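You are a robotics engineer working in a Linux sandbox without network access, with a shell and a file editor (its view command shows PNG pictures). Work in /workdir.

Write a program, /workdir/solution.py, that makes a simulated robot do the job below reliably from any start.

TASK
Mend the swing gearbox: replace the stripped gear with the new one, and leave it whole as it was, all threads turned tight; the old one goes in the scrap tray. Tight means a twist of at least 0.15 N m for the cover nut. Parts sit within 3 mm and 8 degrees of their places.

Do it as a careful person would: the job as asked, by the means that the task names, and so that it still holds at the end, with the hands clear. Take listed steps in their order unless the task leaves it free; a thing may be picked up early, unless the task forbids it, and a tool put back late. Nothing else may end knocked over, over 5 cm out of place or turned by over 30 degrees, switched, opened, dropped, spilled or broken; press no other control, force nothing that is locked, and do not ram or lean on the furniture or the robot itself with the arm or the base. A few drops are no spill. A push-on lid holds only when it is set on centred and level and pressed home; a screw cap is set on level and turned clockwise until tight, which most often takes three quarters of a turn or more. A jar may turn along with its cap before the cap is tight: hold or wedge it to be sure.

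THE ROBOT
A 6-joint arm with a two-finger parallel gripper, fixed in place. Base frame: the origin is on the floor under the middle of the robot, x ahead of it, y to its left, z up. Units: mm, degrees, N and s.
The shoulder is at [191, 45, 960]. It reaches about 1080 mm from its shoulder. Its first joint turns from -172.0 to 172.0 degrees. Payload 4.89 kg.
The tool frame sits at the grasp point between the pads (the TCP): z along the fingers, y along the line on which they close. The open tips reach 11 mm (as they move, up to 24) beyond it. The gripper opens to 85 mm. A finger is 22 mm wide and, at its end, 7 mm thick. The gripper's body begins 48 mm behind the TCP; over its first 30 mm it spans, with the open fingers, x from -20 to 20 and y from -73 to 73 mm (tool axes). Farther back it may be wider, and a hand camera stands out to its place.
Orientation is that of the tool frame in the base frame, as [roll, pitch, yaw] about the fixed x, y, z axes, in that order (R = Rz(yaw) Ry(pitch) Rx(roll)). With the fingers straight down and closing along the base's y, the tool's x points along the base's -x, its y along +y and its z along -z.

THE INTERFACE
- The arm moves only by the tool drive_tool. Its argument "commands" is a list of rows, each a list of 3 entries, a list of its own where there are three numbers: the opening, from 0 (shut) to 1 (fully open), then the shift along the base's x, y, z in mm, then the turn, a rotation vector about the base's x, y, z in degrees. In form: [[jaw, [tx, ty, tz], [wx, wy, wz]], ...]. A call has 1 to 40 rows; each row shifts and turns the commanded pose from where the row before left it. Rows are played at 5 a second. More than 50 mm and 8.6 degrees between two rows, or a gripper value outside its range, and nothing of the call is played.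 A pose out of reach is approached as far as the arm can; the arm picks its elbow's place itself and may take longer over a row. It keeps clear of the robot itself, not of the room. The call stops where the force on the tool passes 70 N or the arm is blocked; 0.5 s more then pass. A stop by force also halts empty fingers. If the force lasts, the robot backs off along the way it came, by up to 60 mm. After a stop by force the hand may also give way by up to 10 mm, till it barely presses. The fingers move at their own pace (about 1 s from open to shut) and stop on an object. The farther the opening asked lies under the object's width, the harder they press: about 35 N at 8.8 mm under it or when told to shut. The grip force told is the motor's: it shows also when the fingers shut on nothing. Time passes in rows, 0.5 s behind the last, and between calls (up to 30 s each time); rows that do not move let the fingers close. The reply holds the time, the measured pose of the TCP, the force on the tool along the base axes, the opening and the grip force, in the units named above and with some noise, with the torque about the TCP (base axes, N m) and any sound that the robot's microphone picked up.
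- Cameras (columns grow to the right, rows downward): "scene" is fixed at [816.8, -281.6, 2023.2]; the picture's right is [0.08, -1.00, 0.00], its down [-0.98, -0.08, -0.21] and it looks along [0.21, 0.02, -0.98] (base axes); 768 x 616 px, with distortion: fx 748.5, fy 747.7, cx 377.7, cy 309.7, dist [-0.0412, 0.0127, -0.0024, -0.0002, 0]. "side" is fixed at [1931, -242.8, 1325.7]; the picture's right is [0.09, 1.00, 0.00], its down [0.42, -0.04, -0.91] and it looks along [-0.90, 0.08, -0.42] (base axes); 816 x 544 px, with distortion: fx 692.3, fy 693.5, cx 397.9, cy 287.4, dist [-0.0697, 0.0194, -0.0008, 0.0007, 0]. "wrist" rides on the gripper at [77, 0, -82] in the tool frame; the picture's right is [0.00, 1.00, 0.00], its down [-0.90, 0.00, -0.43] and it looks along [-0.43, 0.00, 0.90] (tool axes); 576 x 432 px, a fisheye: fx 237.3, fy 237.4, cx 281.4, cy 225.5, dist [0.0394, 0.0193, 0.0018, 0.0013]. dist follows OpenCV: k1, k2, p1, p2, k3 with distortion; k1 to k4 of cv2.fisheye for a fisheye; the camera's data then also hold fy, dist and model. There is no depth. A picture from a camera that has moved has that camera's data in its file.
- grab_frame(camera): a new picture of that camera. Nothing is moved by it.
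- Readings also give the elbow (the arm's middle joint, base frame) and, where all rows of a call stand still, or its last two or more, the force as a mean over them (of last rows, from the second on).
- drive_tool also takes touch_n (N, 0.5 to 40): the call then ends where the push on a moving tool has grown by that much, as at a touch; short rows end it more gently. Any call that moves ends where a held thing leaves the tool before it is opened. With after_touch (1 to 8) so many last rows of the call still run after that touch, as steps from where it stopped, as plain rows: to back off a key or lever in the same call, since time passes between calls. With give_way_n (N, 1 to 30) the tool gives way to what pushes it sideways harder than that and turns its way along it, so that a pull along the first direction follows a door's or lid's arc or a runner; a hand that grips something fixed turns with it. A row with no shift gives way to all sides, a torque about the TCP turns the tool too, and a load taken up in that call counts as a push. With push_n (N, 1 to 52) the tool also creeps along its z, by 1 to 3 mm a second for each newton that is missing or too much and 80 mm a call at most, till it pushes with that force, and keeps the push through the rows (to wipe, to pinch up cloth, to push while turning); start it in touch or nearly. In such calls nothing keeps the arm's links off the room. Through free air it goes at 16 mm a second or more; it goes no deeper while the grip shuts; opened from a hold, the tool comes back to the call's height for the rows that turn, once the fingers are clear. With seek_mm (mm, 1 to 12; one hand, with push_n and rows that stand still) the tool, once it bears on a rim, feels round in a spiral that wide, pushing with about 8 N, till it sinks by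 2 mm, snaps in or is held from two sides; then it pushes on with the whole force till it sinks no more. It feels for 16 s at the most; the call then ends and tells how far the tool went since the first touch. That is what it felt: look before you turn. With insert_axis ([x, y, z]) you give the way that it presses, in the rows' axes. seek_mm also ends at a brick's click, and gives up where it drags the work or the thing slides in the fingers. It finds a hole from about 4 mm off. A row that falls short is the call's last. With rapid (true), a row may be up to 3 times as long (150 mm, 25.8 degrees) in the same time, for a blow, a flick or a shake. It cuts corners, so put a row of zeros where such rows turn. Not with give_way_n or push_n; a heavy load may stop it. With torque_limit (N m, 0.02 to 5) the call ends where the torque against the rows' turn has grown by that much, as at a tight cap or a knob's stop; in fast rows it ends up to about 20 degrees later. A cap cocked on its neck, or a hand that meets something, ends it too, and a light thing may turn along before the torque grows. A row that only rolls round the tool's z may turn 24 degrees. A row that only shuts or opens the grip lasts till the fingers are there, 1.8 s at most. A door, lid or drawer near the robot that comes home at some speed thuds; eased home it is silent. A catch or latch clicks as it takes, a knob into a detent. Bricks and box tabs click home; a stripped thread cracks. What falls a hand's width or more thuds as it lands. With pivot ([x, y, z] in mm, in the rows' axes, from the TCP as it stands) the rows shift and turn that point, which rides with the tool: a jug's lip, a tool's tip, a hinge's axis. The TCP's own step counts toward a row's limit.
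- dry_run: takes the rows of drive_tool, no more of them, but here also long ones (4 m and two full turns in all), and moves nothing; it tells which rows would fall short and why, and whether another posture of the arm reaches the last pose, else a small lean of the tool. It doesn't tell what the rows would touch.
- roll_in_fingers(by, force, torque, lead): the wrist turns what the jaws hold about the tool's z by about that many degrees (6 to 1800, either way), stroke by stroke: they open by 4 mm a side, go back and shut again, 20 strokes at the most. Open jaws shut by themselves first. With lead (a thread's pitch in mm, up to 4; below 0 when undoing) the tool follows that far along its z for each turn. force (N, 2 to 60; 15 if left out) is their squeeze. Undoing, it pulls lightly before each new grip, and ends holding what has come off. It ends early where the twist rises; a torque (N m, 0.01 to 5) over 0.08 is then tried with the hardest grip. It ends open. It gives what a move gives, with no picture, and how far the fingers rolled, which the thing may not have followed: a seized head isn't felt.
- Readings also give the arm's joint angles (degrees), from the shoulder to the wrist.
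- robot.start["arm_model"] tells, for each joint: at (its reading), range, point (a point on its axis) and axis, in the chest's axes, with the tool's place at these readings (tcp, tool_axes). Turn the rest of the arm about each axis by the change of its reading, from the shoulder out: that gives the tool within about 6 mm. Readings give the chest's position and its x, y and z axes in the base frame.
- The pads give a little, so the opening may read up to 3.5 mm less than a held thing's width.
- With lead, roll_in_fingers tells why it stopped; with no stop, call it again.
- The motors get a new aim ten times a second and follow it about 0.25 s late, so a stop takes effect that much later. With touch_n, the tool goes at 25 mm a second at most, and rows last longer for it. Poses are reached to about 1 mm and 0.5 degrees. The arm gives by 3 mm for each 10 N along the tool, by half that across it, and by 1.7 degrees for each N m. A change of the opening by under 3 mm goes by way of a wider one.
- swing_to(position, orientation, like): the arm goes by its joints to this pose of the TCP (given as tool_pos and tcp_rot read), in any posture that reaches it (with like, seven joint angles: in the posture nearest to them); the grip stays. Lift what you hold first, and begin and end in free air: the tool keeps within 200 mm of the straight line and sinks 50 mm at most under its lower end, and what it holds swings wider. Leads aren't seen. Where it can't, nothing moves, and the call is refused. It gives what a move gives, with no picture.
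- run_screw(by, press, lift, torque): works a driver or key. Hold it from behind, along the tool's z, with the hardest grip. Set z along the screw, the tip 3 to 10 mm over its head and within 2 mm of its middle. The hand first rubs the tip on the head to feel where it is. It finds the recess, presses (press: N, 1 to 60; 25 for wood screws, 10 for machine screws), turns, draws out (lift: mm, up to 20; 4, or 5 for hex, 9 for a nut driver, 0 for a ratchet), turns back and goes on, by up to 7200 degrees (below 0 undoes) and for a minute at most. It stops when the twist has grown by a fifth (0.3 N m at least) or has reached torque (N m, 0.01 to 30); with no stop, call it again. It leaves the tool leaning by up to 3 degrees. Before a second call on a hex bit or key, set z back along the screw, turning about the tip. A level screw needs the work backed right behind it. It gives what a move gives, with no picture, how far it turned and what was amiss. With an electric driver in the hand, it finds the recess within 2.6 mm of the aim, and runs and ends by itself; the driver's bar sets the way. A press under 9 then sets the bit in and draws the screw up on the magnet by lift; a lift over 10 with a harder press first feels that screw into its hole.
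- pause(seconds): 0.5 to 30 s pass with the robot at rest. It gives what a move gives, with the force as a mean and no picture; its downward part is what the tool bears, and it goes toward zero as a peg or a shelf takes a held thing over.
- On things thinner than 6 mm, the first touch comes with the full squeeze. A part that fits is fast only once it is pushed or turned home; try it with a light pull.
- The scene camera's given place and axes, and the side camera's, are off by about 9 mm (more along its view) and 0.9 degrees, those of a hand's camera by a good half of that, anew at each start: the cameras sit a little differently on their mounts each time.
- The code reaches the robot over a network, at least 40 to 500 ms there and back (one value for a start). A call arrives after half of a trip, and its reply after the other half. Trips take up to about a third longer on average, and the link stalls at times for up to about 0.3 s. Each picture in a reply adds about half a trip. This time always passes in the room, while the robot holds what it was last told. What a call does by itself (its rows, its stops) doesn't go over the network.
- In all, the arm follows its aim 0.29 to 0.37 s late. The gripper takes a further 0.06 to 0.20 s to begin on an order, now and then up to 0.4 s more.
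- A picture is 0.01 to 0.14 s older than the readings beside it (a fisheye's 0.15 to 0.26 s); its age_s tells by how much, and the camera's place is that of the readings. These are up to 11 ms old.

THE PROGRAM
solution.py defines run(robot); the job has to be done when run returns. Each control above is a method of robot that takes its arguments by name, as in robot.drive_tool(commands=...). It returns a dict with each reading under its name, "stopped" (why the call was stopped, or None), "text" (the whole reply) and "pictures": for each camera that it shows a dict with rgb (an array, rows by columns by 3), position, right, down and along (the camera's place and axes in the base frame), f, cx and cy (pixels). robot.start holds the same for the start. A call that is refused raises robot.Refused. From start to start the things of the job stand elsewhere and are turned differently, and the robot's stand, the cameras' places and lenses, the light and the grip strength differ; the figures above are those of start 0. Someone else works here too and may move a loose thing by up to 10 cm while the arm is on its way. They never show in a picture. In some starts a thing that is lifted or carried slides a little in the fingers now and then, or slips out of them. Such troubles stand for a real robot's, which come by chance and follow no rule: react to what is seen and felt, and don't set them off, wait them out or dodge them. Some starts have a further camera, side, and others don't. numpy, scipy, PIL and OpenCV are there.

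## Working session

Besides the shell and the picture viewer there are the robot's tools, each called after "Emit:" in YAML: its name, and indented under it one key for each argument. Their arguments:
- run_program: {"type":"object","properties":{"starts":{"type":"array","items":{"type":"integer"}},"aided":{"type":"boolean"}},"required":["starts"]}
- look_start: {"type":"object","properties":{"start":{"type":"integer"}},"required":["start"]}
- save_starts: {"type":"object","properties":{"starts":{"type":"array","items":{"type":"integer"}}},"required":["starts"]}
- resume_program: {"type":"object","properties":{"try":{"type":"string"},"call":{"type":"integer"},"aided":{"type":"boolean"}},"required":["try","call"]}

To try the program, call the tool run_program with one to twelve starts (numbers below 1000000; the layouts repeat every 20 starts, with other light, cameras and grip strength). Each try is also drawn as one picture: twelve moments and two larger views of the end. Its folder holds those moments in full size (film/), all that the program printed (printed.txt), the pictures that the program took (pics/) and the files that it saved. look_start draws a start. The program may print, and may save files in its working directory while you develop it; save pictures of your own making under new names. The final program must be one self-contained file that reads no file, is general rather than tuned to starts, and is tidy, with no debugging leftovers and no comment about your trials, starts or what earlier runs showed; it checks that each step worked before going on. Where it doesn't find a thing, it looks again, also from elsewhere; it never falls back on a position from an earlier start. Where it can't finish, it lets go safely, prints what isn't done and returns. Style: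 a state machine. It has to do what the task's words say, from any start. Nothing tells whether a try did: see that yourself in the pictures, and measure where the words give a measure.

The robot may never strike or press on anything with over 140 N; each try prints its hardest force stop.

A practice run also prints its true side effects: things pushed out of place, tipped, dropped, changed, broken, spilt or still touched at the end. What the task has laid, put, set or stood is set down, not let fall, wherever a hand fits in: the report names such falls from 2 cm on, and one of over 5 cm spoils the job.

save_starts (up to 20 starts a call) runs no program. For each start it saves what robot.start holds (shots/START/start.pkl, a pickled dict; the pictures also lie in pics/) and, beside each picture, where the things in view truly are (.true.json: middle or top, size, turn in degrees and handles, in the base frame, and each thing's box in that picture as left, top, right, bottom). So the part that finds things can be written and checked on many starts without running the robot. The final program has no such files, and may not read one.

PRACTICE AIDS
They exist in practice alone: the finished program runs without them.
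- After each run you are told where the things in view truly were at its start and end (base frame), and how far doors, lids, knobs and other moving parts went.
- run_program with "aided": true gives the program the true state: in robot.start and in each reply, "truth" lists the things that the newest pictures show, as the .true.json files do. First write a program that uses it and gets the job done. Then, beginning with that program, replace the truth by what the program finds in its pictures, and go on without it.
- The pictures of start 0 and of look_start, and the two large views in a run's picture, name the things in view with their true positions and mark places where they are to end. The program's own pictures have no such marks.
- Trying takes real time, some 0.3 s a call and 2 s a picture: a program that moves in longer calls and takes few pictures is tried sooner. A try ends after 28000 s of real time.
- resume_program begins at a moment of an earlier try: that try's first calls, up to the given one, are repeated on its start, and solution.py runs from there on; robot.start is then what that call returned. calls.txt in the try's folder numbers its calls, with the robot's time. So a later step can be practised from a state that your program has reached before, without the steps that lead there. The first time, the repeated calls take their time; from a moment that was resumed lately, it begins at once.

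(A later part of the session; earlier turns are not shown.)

```bash
cd /workdir; ls; ls w; wc -l src/*; cat w/build.sh; cat src/a_geometry.py src/b_parts.py
```

```text
pics
runs
shots
solution.py
src
start0
w
ba.py
ba0.py
brief.sh
build.sh
c.png
cal.py
cal2.py
cam.py
card.png
chk.py
col.py
crops.py
dims.py
dropfits.pkl
drops.py
dropset.py
ds.py
e1.py
e10.py
e11.py
e2.py
e3.py
e4.py
e5.py
e6.py
e7.py
e8.py
e9.py
f_job_old.txt
fits.pkl
harness.py
lg.sh
lib.py
m.png
m2.png
mont.py
mounts.pkl
mounts2.pkl
o1.py
probe.py
prof.pkl
restore.py
scenes0.png
scenes1.png
shape.py
sub.py
t1.py
t10.py
t11.py
t12.py
t13.py
t14.py
t15.py
t16.py
t17.py
t18.py
t19.py
t2.py
t20.py
t21.py
t3.py
t4.py
t4.txt
t5.py
t6.py
t7.py
t8.py
t9.py
tab.py
wser.py
yaws.py
  214 src/a_geometry.py
  132 src/b_parts.py
  289 src/c_vision.py
  407 src/d_bench.py
  425 src/f_job.py
 1467 total
#!/bin/bash
cd /workdir; cat src/*.py > solution.py
for f in "$@"; do cat w/$f.py >> solution.py; done
python -m py_compile solution.py && wc -l solution.py; rm -rf __pycache__
"""Mends the swing gearbox: takes it apart, swaps the stripped gear and rebuilds it.

Units are mm, degrees and N. A pose is a 4 x 4 matrix in the base frame. A part's own frame
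lies in the middle of its foot, z up. The gearbox's frame lies on the bench under the knob,
with x towards the cover nut.
"""
import contextlib
import functools
import itertools
from dataclasses import dataclass

import cv2
import numpy as np
from scipy.optimize import least_squares
from scipy.spatial.transform import Rotation

UP = np.array([0.0, 0.0, 1.0])


# ---------------------------------------------------------------- geometry

def shift(x=0.0, y=0.0, z=0.0):
    pose = np.eye(4)
    pose[:3, 3] = x, y, z
    return pose


def turn(x=0.0, y=0.0, z=0.0):
    """The pose turned by this rotation vector."""
    pose = np.eye(4)
    pose[:3, :3] = cv2.Rodrigues(np.radians([x, y, z]))[0]
    return pose


def turn_of(pose):
    return Rotation.from_matrix(pose[:3, :3]).as_rotvec(degrees=True)


def inverse(pose):
    return np.linalg.inv(pose)


def apply(pose, points):
    return np.asarray(points, float) @ pose[:3, :3].T + pose[:3, 3]


def at(pose, position):
    """The same attitude at another position."""
    pose = pose.copy()
    pose[:3, 3] = position
    return pose


def raised(pose, by):
    return shift(z=by) @ pose


def backed(tool, by):
    return tool @ shift(z=-by)


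def pointing_down(heading, lean=0, roll=0):
    """The tool's attitude with its camera towards the heading. Leaning below zero lowers the camera."""
    return turn(z=heading) @ turn(x=180) @ turn(y=lean) @ turn(x=roll)


def heading_of(tool):
    return np.degrees(np.arctan2(tool[1, 1], tool[0, 1])) + 90


def wrap(angle):
    return (angle + 180) % 360 - 180


def yaw_of(pose):
    return np.degrees(np.arctan2(pose[1, 0], pose[0, 0]))


def tilt_of(pose):
    return np.degrees(np.arccos(np.clip(pose[2, 2], -1, 1)))


def angle_between(a, b):
    return np.linalg.norm(turn_of(a @ inverse(b)))


def unit(vectors):
    return vectors / (np.linalg.norm(vectors, axis=-1, keepdims=True) + 1e-12)


def grid(*axes):
    return np.stack(np.meshgrid(*axes, indexing='ij'), -1).reshape(-1, len(axes)).astype(float)


def span(half, step):
    return np.arange(-(half // step), half // step + 1) * float(step)


def apart(a, b):
    """The level distance between two poses."""
    return np.linalg.norm(a[:2, 3] - b[:2, 3])


def first_of(items):
    return items[0]


class Shape:
    """A solid of drums (radius, bottom, top) on its z axis and of boxes (low corner, high
    corner), with the mouths of its holes (x, radius, z, facing up 1 or down -1)."""

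    def __init__(self, drums=(), boxes=(), holes=(), spacing=1.5):
        self.drums, self.holes = drums, holes
        self.boxes = [np.array(box, float) for box in boxes]
        self.spacing = spacing
        lines = [self.ring(0, r, z) for r, *ends in drums for z in ends]
        for box in self.boxes:
            corners = grid(*box.T)
            lines += [self.line(a, b) for a, b in itertools.combinations(corners, 2)
                      if np.count_nonzero(a - b) == 1]
        self.wire = np.vstack(lines)
        self.dots = self.wire[::max(1, int(7 / spacing)), :3]
        low, high = self.wire[:, :3].min(0), self.wire[:, :3].max(0)
        self.middle = (low + high) / 2
        self.radius = np.linalg.norm(self.wire[:, :3] - self.middle, axis=1).max()
        self.height = high[2]

    def ring(self, x, radius, z):
        a = np.linspace(0, 2 * np.pi, max(16, int(6.3 * radius / self.spacing)), endpoint=False)
        return np.c_[x + radius * np.cos(a), radius * np.sin(a), 0 * a + z, -np.sin(a), np.cos(a), 0 * a]

    def line(self, a, b):
        count = max(1, int(np.linalg.norm(b - a) / self.spacing))
        points = a + (np.arange(count)[:, None] + 0.5) / count * (b - a)
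        return np.c_[points, np.tile(unit(b - a), (count, 1))]

    def hides(self, pose, points, eye):
        """Which of the points the solid covers or holds, seen from the eye."""
        local = inverse(pose)
        points = apply(local, points)
        way = apply(local, eye) - points + 1e-7
        hidden = np.zeros(len(points), bool)
        for low, high in self.boxes:
            a, b = (low + 0.15 - points) / way, (high - 0.15 - points) / way
            hidden |= np.minimum(a, b).max(1).clip(0) < np.maximum(a, b).min(1).clip(max=1)
        level = (way[:, :2] ** 2).sum(1)
        nearest = -(way * points)[:, :2].sum(1) / level
        for radius, bottom, top in self.drums:
            inside = ((points[:, :2] ** 2).sum(1) - (radius - 0.1) ** 2) / level
            chord = np.sqrt((nearest ** 2 - inside).clip(0))
            a, b = (bottom + 0.05 - points[:, 2]) / way[:, 2], (top - 0.05 - points[:, 2]) / way[:, 2]
            hidden |= (np.maximum(np.minimum(a, b), nearest - chord).clip(0)
                       < np.minimum(np.maximum(a, b), nearest + chord).clip(max=1))
        return hidden

    def distance(self, pose, points):
        """How far each point lies outside the solid, below zero within it."""
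        points = apply(inverse(pose), points)
        beyond = [np.maximum(low - points, points - high) for low, high in self.boxes]
        beyond += [np.stack([np.hypot(points[..., 0], points[..., 1]) - radius,
                             np.maximum(bottom - points[..., 2], points[..., 2] - top)], -1)
                   for radius, bottom, top in self.drums]
        return np.min([np.linalg.norm(b.clip(0), axis=-1) + b.max(-1).clip(max=0) for b in beyond], axis=0)

    def edges(self, pose, eye):
        """Points on the edges that the eye sees, and the edges' directions there."""
        x, y, z = apply(inverse(pose), eye)
        lines = [self.wire] + [self.ring(*hole[:3]) for hole in self.holes if (z - hole[2]) * hole[3] > 0]
        for radius, bottom, top in self.drums:
            if np.hypot(x, y) > radius:
                for a in np.arctan2(y, x) + np.array([-1, 1]) * np.arccos(radius / np.hypot(x, y)):
                    foot = radius * np.array([np.cos(a), np.sin(a), 0])
                    lines.append(self.line(foot + UP * bottom, foot + UP * top))
        lines = np.vstack(lines)
        points, ways = apply(pose, lines[:, :3]), lines[:, 3:] @ pose[:3, :3].T
        seen = ~self.hides(pose, points, eye)
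        return points[seen], ways[seen]

    def face(self, pose, eye):
        """Points that the eye sees within the solid's outline."""
        middle = apply(pose, self.middle)
        along = unit(middle - eye)
        across = unit(np.cross(along, [0.6, 0.8, 0.0]))
        steps = np.linspace(-1, 1, 15) * self.radius
        points = middle + grid(steps, steps) @ [across, np.cross(along, across)]
        return points[self.hides(pose, eye + (points - eye) * 3, eye)]


@functools.lru_cache(256)
def hand_shape(opening):
    """The fingers, their links and the gripper's body in the tool frame."""
    gap, tip = opening / 2, tip_reach(opening)
    boxes = [[(-36, -45, -150), (36, 45, -72)]]
    for x, inner, outer, back, front in [(11.5, gap, gap + 8.5, tip - 38, tip),
                                         (14, gap + 5, gap + 15, tip - 45, tip - 16),
                                         (20, gap + 1, gap + 32, tip - 62, tip - 42),
                                         (20, 0, 75, -80, tip - 62)]:
        boxes += [[(-x, inner, back), (x, outer, front)], [(-x, -outer, back), (x, -inner, front)]]
    return Shape(boxes=boxes, spacing=7)


@functools.lru_cache(256)
def hand_points(opening, width):
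    """Points all over the hand and its camera in the tool frame, with its finger tips both at
    this opening and closed to this width."""
    behind = Shape([(48, -240, -150)], [[(20, -25, -110), (100, 25, -62)]], spacing=14)
    tips = [grid((-11, 0, 11), (-gap - 7.5, -gap, gap, gap + 7.5), [tip_reach(2 * gap)])
            for gap in (opening / 2, width / 2)]
    return np.vstack([hand_shape(opening).wire[::2, :3], behind.wire[:, :3], *tips])


def tip_reach(opening):
    """How far the finger tips stand out beyond the tool point."""
    return 23.8 - 12.8 * (opening / 85) ** 2.4


# ---------------------------------------------------------------- the things of the job

@dataclass(eq=False)
class Part:
    name: str
    shape: Shape
    colour: tuple               # ranges of log(red / green), log(green / blue) and log(lightness)
    rests: tuple = (0,)         # the tilts at which it can lie on a level surface
    topple: float = 0           # let go at a tilt up to this, it still comes to stand
    seat: tuple = (0, 0)        # x and z of its foot in the gearbox's frame
    width: float = 0            # where the fingers hold it
    opening: float = 0          # of the fingers, to come and go
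    tips: float = 0             # height of the finger tips over its foot
    entry: float = 0            # height over its seat from which it can meet anything
    play: float = 3             # how far over its seat it may seem when it is home
    grip_x: float = 0
    is_round: bool = True


def gear(name, colour):
    return Part(name, Shape([(21.4, 0, 5.2), (6.8, 5.2, 28.3)], holes=[(0, 3.3, 28.3, 1), (0, 3.3, 0, -1)]),
                colour, rests=(0, 122, 180), topple=40,
                seat=(27.6, 44), width=14, opening=25, tips=13, entry=21, play=4.5)


KNOB = Part('knob', Shape([(7.7, 0, 13.5), (9.4, 13.5, 22)], holes=[(0, 4.6, 0, -1)]),
            colour=((0.5, 3), (-0.2, 0.35), (-1.8, 0)),
            rests=(0, 82, 180), topple=15, seat=(0, 84), width=20, opening=40, tips=5, entry=11)
NUT = Part('cover nut', Shape([(6.8, 0, 16), (11.6, 16, 25.7)], holes=[(0, 3.2, 25.7, 1), (0, 3.2, 0, -1)]),
           colour=((0, 0.3), (0.35, 2), (-1.4, 0.3)),
           rests=(0, 74, 90, 180), topple=11, seat=(69.5, 64), width=24, opening=42, tips=16.5, entry=9)
COVER = Part('cover', Shape(boxes=[[(-25.8, -28.9, 0), (58.2, 28.9, 16.5)], [(58.2, -9.6, 0), (79.4, 9.6, 4)]],
                            holes=[(0, 5, 16.5, 1), (69.5, 3.6, 4, 1), (69.5, 3.6, 0, -1)], spacing=2),
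             colour=((0.02, 0.14), (0.11, 0.3), (-0.7, 0.3)),
             rests=(0, -90, 180), topple=40, seat=(0, 60), width=58, opening=78, tips=6, entry=22,
             grip_x=20, is_round=False)
SPINDLE = Part('clutch spindle', Shape([(7, 0, 8), (13.8, 8, 14.6), (7.6, 14.6, 28.6), (4.4, 28.6, 50.2)]),
               colour=((-0.12, 0.1), (-0.15, 0.08), (-4, -0.85)),
               rests=(0, 105), topple=12, seat=(0, 44), width=9, opening=28, tips=31.5, entry=21, play=4)
OLD_GEAR = gear('stripped gear', ((0.22, 0.9), (0.17, 1.0), (-2, -0.5)))
NEW_GEAR = gear('new gear', ((-0.06, 0.1), (-0.09, 0.07), (-0.55, 0.5)))
TRAY = Part('scrap tray', Shape(boxes=[[(-49, -39, 0), (49, 39, 21)]], spacing=3),
            colour=((-1, -0.18), (0.08, 0.5), (-2.5, -0.4)), is_round=False)


def hollow_box(low, high, floor, *more):
    """An open box with thin walls and its floor at this height, and more boxes with it."""
    (x, y, z), (x2, y2, top) = low, high
    return Shape(boxes=[[low, (x2, y2, floor)], [low, (x + 3, y2, top)], [low, (x2, y + 3, top)],
                        [(x2 - 3, y, z), high], [(x, y2 - 3, z), high], *more], spacing=7)


TRAY_FLOOR = 4
TRAY_BODY = hollow_box((-50, -40, 0), (50, 40, 22), TRAY_FLOOR)
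BOARD = Shape(boxes=[[(-150, -42, 0), (103, 69, 8)]], spacing=20)
HOUSING = hollow_box((-25, -27, 8), (57, 27, 65), 44, [(57, -11, 8), (82, 11, 60)], [(66, -4, 60), (73, 4, 72)],
                     [(25, -3, 44), (31, 3, 65)], [(-25, 8, 44), (8, 21, 59)], [(86, -36, 8), (98, -24, 22)])
MOTOR = Shape([(46, 50, 123), (5, 20, 160)], spacing=20)
FIXTURES = [(BOARD, shift()), (HOUSING, shift()), (MOTOR, shift(0, 14, 52) @ turn(y=-90))]
BENCH_GUESS = 760
NUT_STANDOFF = 5                # how much higher than home the nut stands before it is turned on
HOVER = 32                      # how far back from a grasp the open hand is clear of the part
LEAN_RANGE = -25, 65            # of the tool while it sets a part down


@dataclass
class Grip:
    """The tool's pose on a part, the part's width there and the opening to come and go with."""
    tool: np.ndarray
    width: float
    opening: float
    is_upright: bool = True     # whether the part stands as it is taken


def seat_of(part):
    return shift(part.seat[0], 0, part.seat[1])


def grasp_of(part, heading=180, lean=0):
    """The tool's usual pose in the frame of the part that it holds."""
    return shift(part.grip_x, 0, part.tips + 8) @ pointing_down(heading, lean) @ shift(z=8 - tip_reach(part.width))


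def pinches_of(part, heading, lean):
    """Every way to hold the part with the tool turned so: the tool's pose in the part's frame,
    the width held, and how far the grip is from failing."""
    wire = part.shape.wire[::2, :3]
    for radius, bottom, top in part.shape.drums or [(part.width / 2, 0, part.shape.height)]:
        wider = wire[np.abs(wire[:, 1]) > radius + 0.3]
        line = grid([part.grip_x], [0], np.arange(bottom + 0.5, top))
        for z, depth in grid(np.arange(bottom + 2, top, 2.5), (3, 5, 8)):
            grasp = shift(part.grip_x, 0, z) @ pointing_down(heading, lean) @ shift(z=depth - tip_reach(2 * radius))
            across, _, along = apply(inverse(grasp), line).T
            within = np.sort(np.minimum(11 - np.abs(across), tip_reach(2 * radius) - along))[-4]
            free = hand_shape(2 * radius).distance(grasp, wider).min(initial=9)
            if within > 2.5 and free > 1.5:
                yield grasp, 2 * radius, min(within, free + 1, 7)


def lean_to_stand(part, hold):
    """How the tool leans to set the held part down, and the tilt at which the part comes to rest:
    upright if the hand can lean that far, else on its side."""
    lean = np.degrees(np.arctan2(hold[0, 2], -hold[2, 2]))
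    lean += 360 * (lean < -150)
    for rest in 0, np.copysign(part.rests[1], lean):
        tool_lean = np.clip(lean - rest, *LEAN_RANGE)
        if abs(lean - rest - tool_lean) <= part.topple:
            break
    return tool_lean, rest


def bottom_of(part, pose):
    return apply(pose, part.shape.wire[:, :3])[:, 2].min()


def attitudes_of(part, tilts, level):
    """The part lying on a level at these tilts, turned every way that shows."""
    poses = [turn(z=yaw) @ turn(y=tilt) for tilt in tilts
             for yaw in range(0, 360, 9 if not part.is_round else 360 if tilt % 180 == 0 else 20)]
    return [raised(pose, level - bottom_of(part, pose)) for pose in poses]


def settle(part, pose, level):
    """The pose at rest on the level that is next to this pose, or None if there is none near."""
    excess = min((tilt_of(pose) - abs(rest) for rest in part.rests), key=abs)
    if abs(excess) > 9 or abs(bottom_of(part, pose) - level) > 4.5:
        return None
    middle = shift(*apply(pose, part.shape.middle))
    pose = middle @ turn(*unit(np.cross(pose[:3, 2], UP)) * excess) @ inverse(middle) @ pose
    return raised(pose, level - bottom_of(part, pose))
```

```bash
cd /workdir; cat src/c_vision.py
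```

```text
# ---------------------------------------------------------------- vision

class View:
    """A picture, its camera and the things (shape, pose) known to block its sight."""

    def __init__(self, picture, mount=np.zeros(6), blinds=()):
        self.rgb = np.ascontiguousarray(picture['rgb'], np.uint8)
        self.soft = cv2.GaussianBlur(self.rgb.astype(np.float32), (0, 0), 0.7)
        self.focal = np.array([picture['f'], picture.get('fy', picture['f'])])
        self.centre = np.array([picture['cx'], picture['cy']])
        self.fisheye = picture.get('model') == 'fisheye'
        self.lens = np.array(picture.get('dist', np.zeros(5)), float)
        left, _, right = np.linalg.svd(np.array([picture['right'], picture['down'], picture['along']]).T)
        self.stated = shift(*picture['position'])
        self.stated[:3, :3] = left @ right
        self.blinds = list(blinds)
        self.remount(mount)

    def remount(self, mount):
        """Corrects the stated camera pose by a shift and a turn in the camera's own axes."""
        self.pose = self.stated @ shift(*mount[:3]) @ turn(*mount[3:])
        self.eye = self.pose[:3, 3]

    def project(self, points):
        local = (points - self.eye) @ self.pose[:3, :3]
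        k = self.lens
        if self.fisheye:
            off = np.hypot(local[..., 0], local[..., 1]) + 1e-9
            angle = np.arctan2(off, local[..., 2])
            a = angle ** 2
            bent = local[..., :2] * (angle * (1 + a * (k[0] + a * (k[1] + a * (k[2] + a * k[3])))) / off)[..., None]
        else:
            flat = (local[..., :2] / local[..., 2:].clip(1e-3)).clip(-1.5, 1.5)
            a = (flat ** 2).sum(-1, keepdims=True)
            skew = np.array([k[3], k[2]])
            bent = flat * (1 + a * (k[0] + a * (k[1] + a * k[4])) + 2 * (flat @ skew)[..., None]) + a * skew
        return bent * self.focal + self.centre

    def sees(self, points):
        pixels = self.project(points)
        seen = ((pixels > 3) & (pixels < np.array(self.rgb.shape[1::-1]) - 4)).all(1)
        if self.fisheye:
            seen &= np.linalg.norm(pixels - self.centre, axis=1) < 1.12 * self.focal[0]
        for shape, pose in self.blinds:
            seen &= ~shape.hides(pose, points, self.eye)
        return seen

    def nearest_edges(self, pixels, normals, reach):
        """How far along each normal the clearest colour step lies, and its strength."""
        steps = span(reach + 1, 0.5)
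        where = (pixels[:, None] + steps[:, None] * normals[:, None]).astype(np.float32)
        colours = cv2.remap(self.soft, where[..., 0], where[..., 1], cv2.INTER_CUBIC)
        slope = np.linalg.norm(colours[:, 2:] - colours[:, :-2], axis=2)
        before, here, after, steps = slope[:, :-2], slope[:, 1:-1], slope[:, 2:], steps[2:-2]
        peaks = np.where((here >= before) & (here > after), np.sqrt(here) * np.exp(-0.5 * (steps / reach) ** 2), 0)
        best = np.arange(len(pixels)), peaks.argmax(1)
        bend = np.minimum(before[best] - 2 * here[best] + after[best], -1e-6)
        return steps[best[1]] + (0.25 * (before[best] - after[best]) / bend).clip(-1, 1), here[best] * (peaks[best] > 0)


class Plan:
    """A view redrawn on a level square around a centre, for matching parts against."""

    def __init__(self, view, centre, half, pitch=1.0):
        self.view, self.centre, self.pitch = view, np.array(centre, float), pitch
        self.axis = span(half, pitch)
        count = len(self.axis)
        self.points = self.centre + grid(self.axis, self.axis, [0])
        pixels = view.project(self.points).reshape(count, count, 2).astype(np.float32)
        self.rgb = cv2.remap(view.soft, pixels[..., 0], pixels[..., 1], cv2.INTER_LINEAR)
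        coarse = self.points.reshape(count, count, 3)[1::3, 1::3]
        seen = view.sees(coarse.reshape(-1, 3)).reshape(coarse.shape[:2]).astype(np.uint8)
        self.seen = cv2.resize(seen, (count, count), interpolation=cv2.INTER_NEAREST) > 0
        self.seen[[0, -1]] = self.seen[:, [0, -1]] = False
        self.hues = self.read_hues()
        self.grain = self.read_grain()
        self.matches = {}

    def read_hues(self):
        """Colour ratios and lightness, measured against the light grey of the bench."""
        sample = self.view.soft[::6, ::6].reshape(-1, 3) + 6
        greyish = sample[(sample.min(1) > 0.7 * sample.max(1)) & (sample.min(1) > 40)]
        white = np.full(3, 200.0)
        if len(greyish) > 50:
            level = greyish.sum(1)
            white = np.median(greyish[level >= np.percentile(level, 70)], axis=0)
        ratio = (self.rgb + 6) / white.astype(np.float32)
        red, green, blue = np.log(ratio).transpose(2, 0, 1)
        return np.stack([red - green, green - blue, np.log(ratio.mean(2))], -1)

    def read_grain(self):
        """The direction of the edge at each cell, its angle doubled, as a complex number."""
        smooth = cv2.GaussianBlur(np.sqrt(self.rgb + 6), (0, 0), 0.9)
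        along_x, along_y = np.gradient(smooth, axis=(0, 1))
        grain = ((along_x + 1j * along_y) ** 2).sum(2)
        energy = cv2.GaussianBlur((along_x ** 2 + along_y ** 2).sum(2), (0, 0), 1.5)
        grain = grain / (0.5 * np.abs(grain) + 0.5 * energy + 0.012) * self.seen
        return grain.astype(np.complex64)

    def match(self, part):
        """How well each cell has the part's colour, from 0 to 1."""
        if part not in self.matches:
            low, high = np.array(part.colour, np.float32).T
            beyond = np.maximum(low - self.hues, self.hues - high).clip(0) / np.float32([0.04, 0.04, 0.2])
            self.matches[part] = np.exp(-0.5 * (beyond ** 2).sum(2)) * self.seen
        return self.matches[part]

    def flatten(self, points):
        eye = self.view.eye
        return eye[:2] + (points[..., :2] - eye[:2]) * (eye[2] - self.centre[2]) / (eye[2] - points[..., 2:])

    def cells(self, points):
        index = np.rint((self.flatten(points) - self.centre[:2] - self.axis[0]) / self.pitch).astype(np.int32)
        index = index.clip(0, len(self.axis) - 1)
        return index[..., 0], index[..., 1]

    def mean(self, values, cells, least=0.6):
        """Means over the cells in sight. Where few of them are, the mean fades."""
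        return values.sum(-1) / np.maximum(self.seen[cells].sum(-1), least * values.shape[-1] + 1e-6)

    def judge(self, part, pose, shifts=np.zeros((1, 3))):
        """For each shift of the pose, how well the part's edges and its colour show there."""
        points, ways = part.shape.edges(pose, self.view.eye)
        way = unit(self.flatten(points + 0.1 * ways) - self.flatten(points)) @ [1, 1j]
        cells = self.cells(points + shifts[:, None])
        edges = self.mean(-(self.grain[cells] * way.conj() ** 2).real, cells)
        cells = self.cells(part.shape.face(pose, self.view.eye) + shifts[:, None])
        return edges + 0.5 * np.minimum(self.mean(self.match(part)[cells], cells) / 0.7, 1) - 0.5

    def best_shift(self, part, pose, shifts):
        scores = self.judge(part, pose, shifts)
        return scores.max(), shift(*shifts[scores.argmax()]) @ pose

    def search(self, part, attitudes, half):
        """The likeliest poses of the part up to this far from the centre. An attitude is a pose
        of it whose height holds and whose place on the level is open."""
        size = int(0.8 * part.shape.radius / self.pitch) | 1
        colour = cv2.blur(self.match(part), (size, size))
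        relief = cv2.blur(np.abs(self.grain), (2 * size + 1, 2 * size + 1))
        found = []
        for attitude in attitudes:
            middle = apply(attitude, part.shape.middle)
            for x, y in grid(span(half, 36), span(half, 36)):
                tile = np.r_[self.centre[:2] + (x, y), middle[2]]
                shifts = grid(span(18, 2), span(18, 2), [0])
                cells = self.cells(tile + shifts)
                promise = np.minimum(colour[cells], 0.6) * (relief[cells] > 0.15)
                shifts = shifts[promise > min(0.5, 0.5 * part.shape.radius / 50)]
                if len(shifts):
                    found.append(self.best_shift(part, shift(*(tile - middle)) @ attitude, shifts))
        found.sort(key=lambda item: -item[0])
        return [pose for _, pose in found[:24]]


def refine(views, members, pose, leeway, axes=None, reaches=(4, 3, 2, 1.5, 1.5)):
    """Fits a pose to the edges in the views. Members (shape, place) ride on the pose. Leeway
    tells how far it may plausibly shift along and turn about the axes."""
    frame = at(np.eye(4) if axes is None else axes, pose[:3, 3])
    leeway = np.array(leeway, float)
    free = np.flatnonzero(leeway)
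    change = np.zeros(6)

    def motion(step):
        return frame @ shift(*step[:3]) @ turn(*step[3:]) @ inverse(frame)

    for reach in reaches:
        normal, target = np.diag(leeway[free] ** -2), -change[free] / leeway[free] ** 2
        now = motion(change)
        placed = [(shape, now @ pose @ place) for shape, place in members]
        nudges = [motion(change + 0.01 * np.eye(6)[k]) @ inverse(now) for k in free]
        for view in views:
            points, ways = (np.vstack(a) for a in zip(*(shape.edges(p, view.eye) for shape, p in placed)))
            seen = view.sees(points)
            for shape, p in placed:
                seen &= ~shape.hides(p, points, view.eye)
            if seen.sum() < 10:
                continue
            points, ways = points[seen], ways[seen]
            pixels = view.project(points)
            across = unit(view.project(points + 0.1 * ways) - pixels)[:, ::-1] * (1, -1)
            offset, strength = view.nearest_edges(pixels, across, reach)
            slopes = np.array([((view.project(apply(n, points)) - pixels) * across).sum(1) / 0.01 for n in nudges])
            weighted = slopes * 0.3 * np.minimum(strength / 15, 1) / (1 + (2 * offset / reach) ** 2)
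            normal, target = normal + weighted @ slopes.T, target + weighted @ offset
        change[free] += np.linalg.solve(normal, target)
    return motion(change) @ pose


def fit(plan, part, guess, leeway, axes=None):
    """The part's pose near a guess, and how well the picture bears it out."""
    pose = refine([plan.view], [(part.shape, np.eye(4))], guess, leeway, axes)
    return plan.judge(part, pose)[0], pose


def sightings(views, part, centre, half, attitudes, support):
    """Poses of the part around the centre that the first view suggests, each with how well all
    views bear it out. support tells the height of what lies under a pose."""
    plans = [Plan(view, centre, half + part.shape.radius) for view in views]
    guesses = []
    for guess in plans[0].search(part, attitudes, half):
        middle = apply(guess, part.shape.middle)
        judges = [plan for plan in plans if plan.view.sees(middle[None])[0]] or plans[:1]
        rises = np.arange(0, 19 if len(judges) > 1 else 1, 2)
        shifts = rises[:, None] * (views[0].eye - middle) / (views[0].eye - middle)[2]
        scores = np.mean([plan.judge(part, guess, shifts) for plan in judges], axis=0)
        guesses.append((scores.max(), shift(*shifts[scores.argmax()]) @ guess, judges))
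    found = []
    about = shift(*part.shape.middle)
    for _, guess, judges in sorted(guesses, key=lambda item: -item[0])[:10]:
        seeing, members = [plan.view for plan in judges], [(part.shape, inverse(about))]
        pose = refine(seeing, members, guess @ about, (3, 3, 1, 4, 4, 6), reaches=(4, 3, 3, 2, 2, 1.5)) @ inverse(about)
        level = support(part, pose)
        resting = settle(part, pose, level)
        if resting is not None:
            resting = refine(seeing, members, resting @ about, (3, 3, 0, 0, 0, 6)) @ inverse(about)
            found.append((np.mean([plan.judge(part, resting) for plan in judges]), resting))
        if bottom_of(part, pose) > level - 2:
            found.append((np.mean([plan.judge(part, pose) for plan in judges]) - 0.13, pose))
    return found


def spot_gearbox(view, centre, half, pitch):
    """The best match for the closed gearbox: a red knob on a cream cover, beside a brass nut."""
    plan = Plan(view, centre + UP * 105, half, pitch)
    red = plan.match(KNOB)
    spots = cv2.GaussianBlur(red, (0, 0), 5 / pitch) - 2 * cv2.GaussianBlur(red, (0, 0), 16 / pitch)
    spots[spots < cv2.dilate(spots, np.ones((9, 9)))] = 0
    shifts = grid(span(4, 2), span(4, 2), [0])
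    best = 0, None
    for index in np.argsort(-spots.ravel())[:8]:
        for yaw in range(0, 360, 8) if spots.flat[index] > 0.05 else ():
            pose = shift(*plan.points[index, :2], centre[2]) @ turn(z=yaw)
            scores = sum(plan.judge(part, pose @ seat_of(part), shifts) for part in (KNOB, COVER, NUT)) / 3
            if scores.max() > best[0]:
                best = scores.max(), shift(*shifts[scores.argmax()]) @ pose
    return best


def calibrate(views, centre):
    """How the hand camera sits on its mount, from details that several views share."""
    features = []
    for view in views:
        plan = Plan(view, centre, 260)
        grey = plan.rgb.mean(2).astype(np.uint8)
        keys, codes = cv2.SIFT_create(1500, contrastThreshold=0.012).detectAndCompute(
            grey, cv2.erode(plan.seen.astype(np.uint8), np.ones((15, 15))))
        small = [k for k, key in enumerate(keys) if key.size < 12]
        if len(small) > 10:
            points = centre + [(keys[k].pt[1] - 260, keys[k].pt[0] - 260, 0) for k in small]
            features.append((view, points, unit(points - view.eye) @ view.pose[:3, :3], codes[small]))
    pairs = []
    for (one, points, rays, codes), (other, points2, rays2, codes2) in itertools.combinations(features, 2):
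        if np.linalg.norm(one.eye - other.eye) > 25:
            pairs += [(one.stated, rays[a.queryIdx], other.stated, rays2[a.trainIdx])
                      for a, b in cv2.BFMatcher().knnMatch(codes, codes2, k=2)
                      if a.distance < 0.75 * b.distance and np.linalg.norm(points[a.queryIdx] - points2[a.trainIdx]) < 70]
    if len(pairs) < 100:
        return None
    cameras, rays, cameras2, rays2 = (np.array(column) for column in zip(*pairs))

    def misses(mount):
        """By how many pixels the two rays of each pair fail to meet."""
        correction = shift(*mount[:3]) @ turn(*mount[3:])
        a, b = cameras @ correction, cameras2 @ correction
        ray_a, ray_b = np.einsum('nij,nj->ni', a[:, :3, :3], rays), np.einsum('nij,nj->ni', b[:, :3, :3], rays2)
        base = (b - a)[:, :3, 3]
        plane_a, plane_b = np.cross(base, ray_a), np.cross(base, ray_b)
        return views[0].focal[0] * (plane_a * ray_b).sum(1) / np.sqrt((plane_a ** 2 + plane_b ** 2).sum(1))

    mount = np.zeros(6)
    for scale in (4, 1.2, 0.4):
        mount = least_squares(misses, mount, loss='cauchy', f_scale=scale).x
    return mount if (np.abs(misses(mount)) < 0.6).mean() > 0.4 else None


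def measure_gearbox(views, guess):
    """The gearbox's pose from all views, and how well they bear it out."""
    parts = KNOB, COVER, NUT
    plans = [Plan(view, apply(guess, (30, 0, 80)), 140) for view in views]
    pose = guess
    for half, step in ((20, 4), (4, 1.5)):
        shifts = grid(span(half, step), span(half, step), span(2 * half, step))
        scores = sum(plan.judge(part, pose @ seat_of(part), shifts) for plan in plans for part in parts)
        pose = shift(*shifts[scores.argmax()]) @ pose
    pose = refine(views, [(part.shape, seat_of(part)) for part in parts], pose, (5, 5, 5, 0, 0, 8),
                  reaches=(7, 5, 4, 3, 2, 1.5, 1.5))
    return np.mean([plan.judge(part, pose @ seat_of(part)) for plan in plans for part in parts]), pose
```

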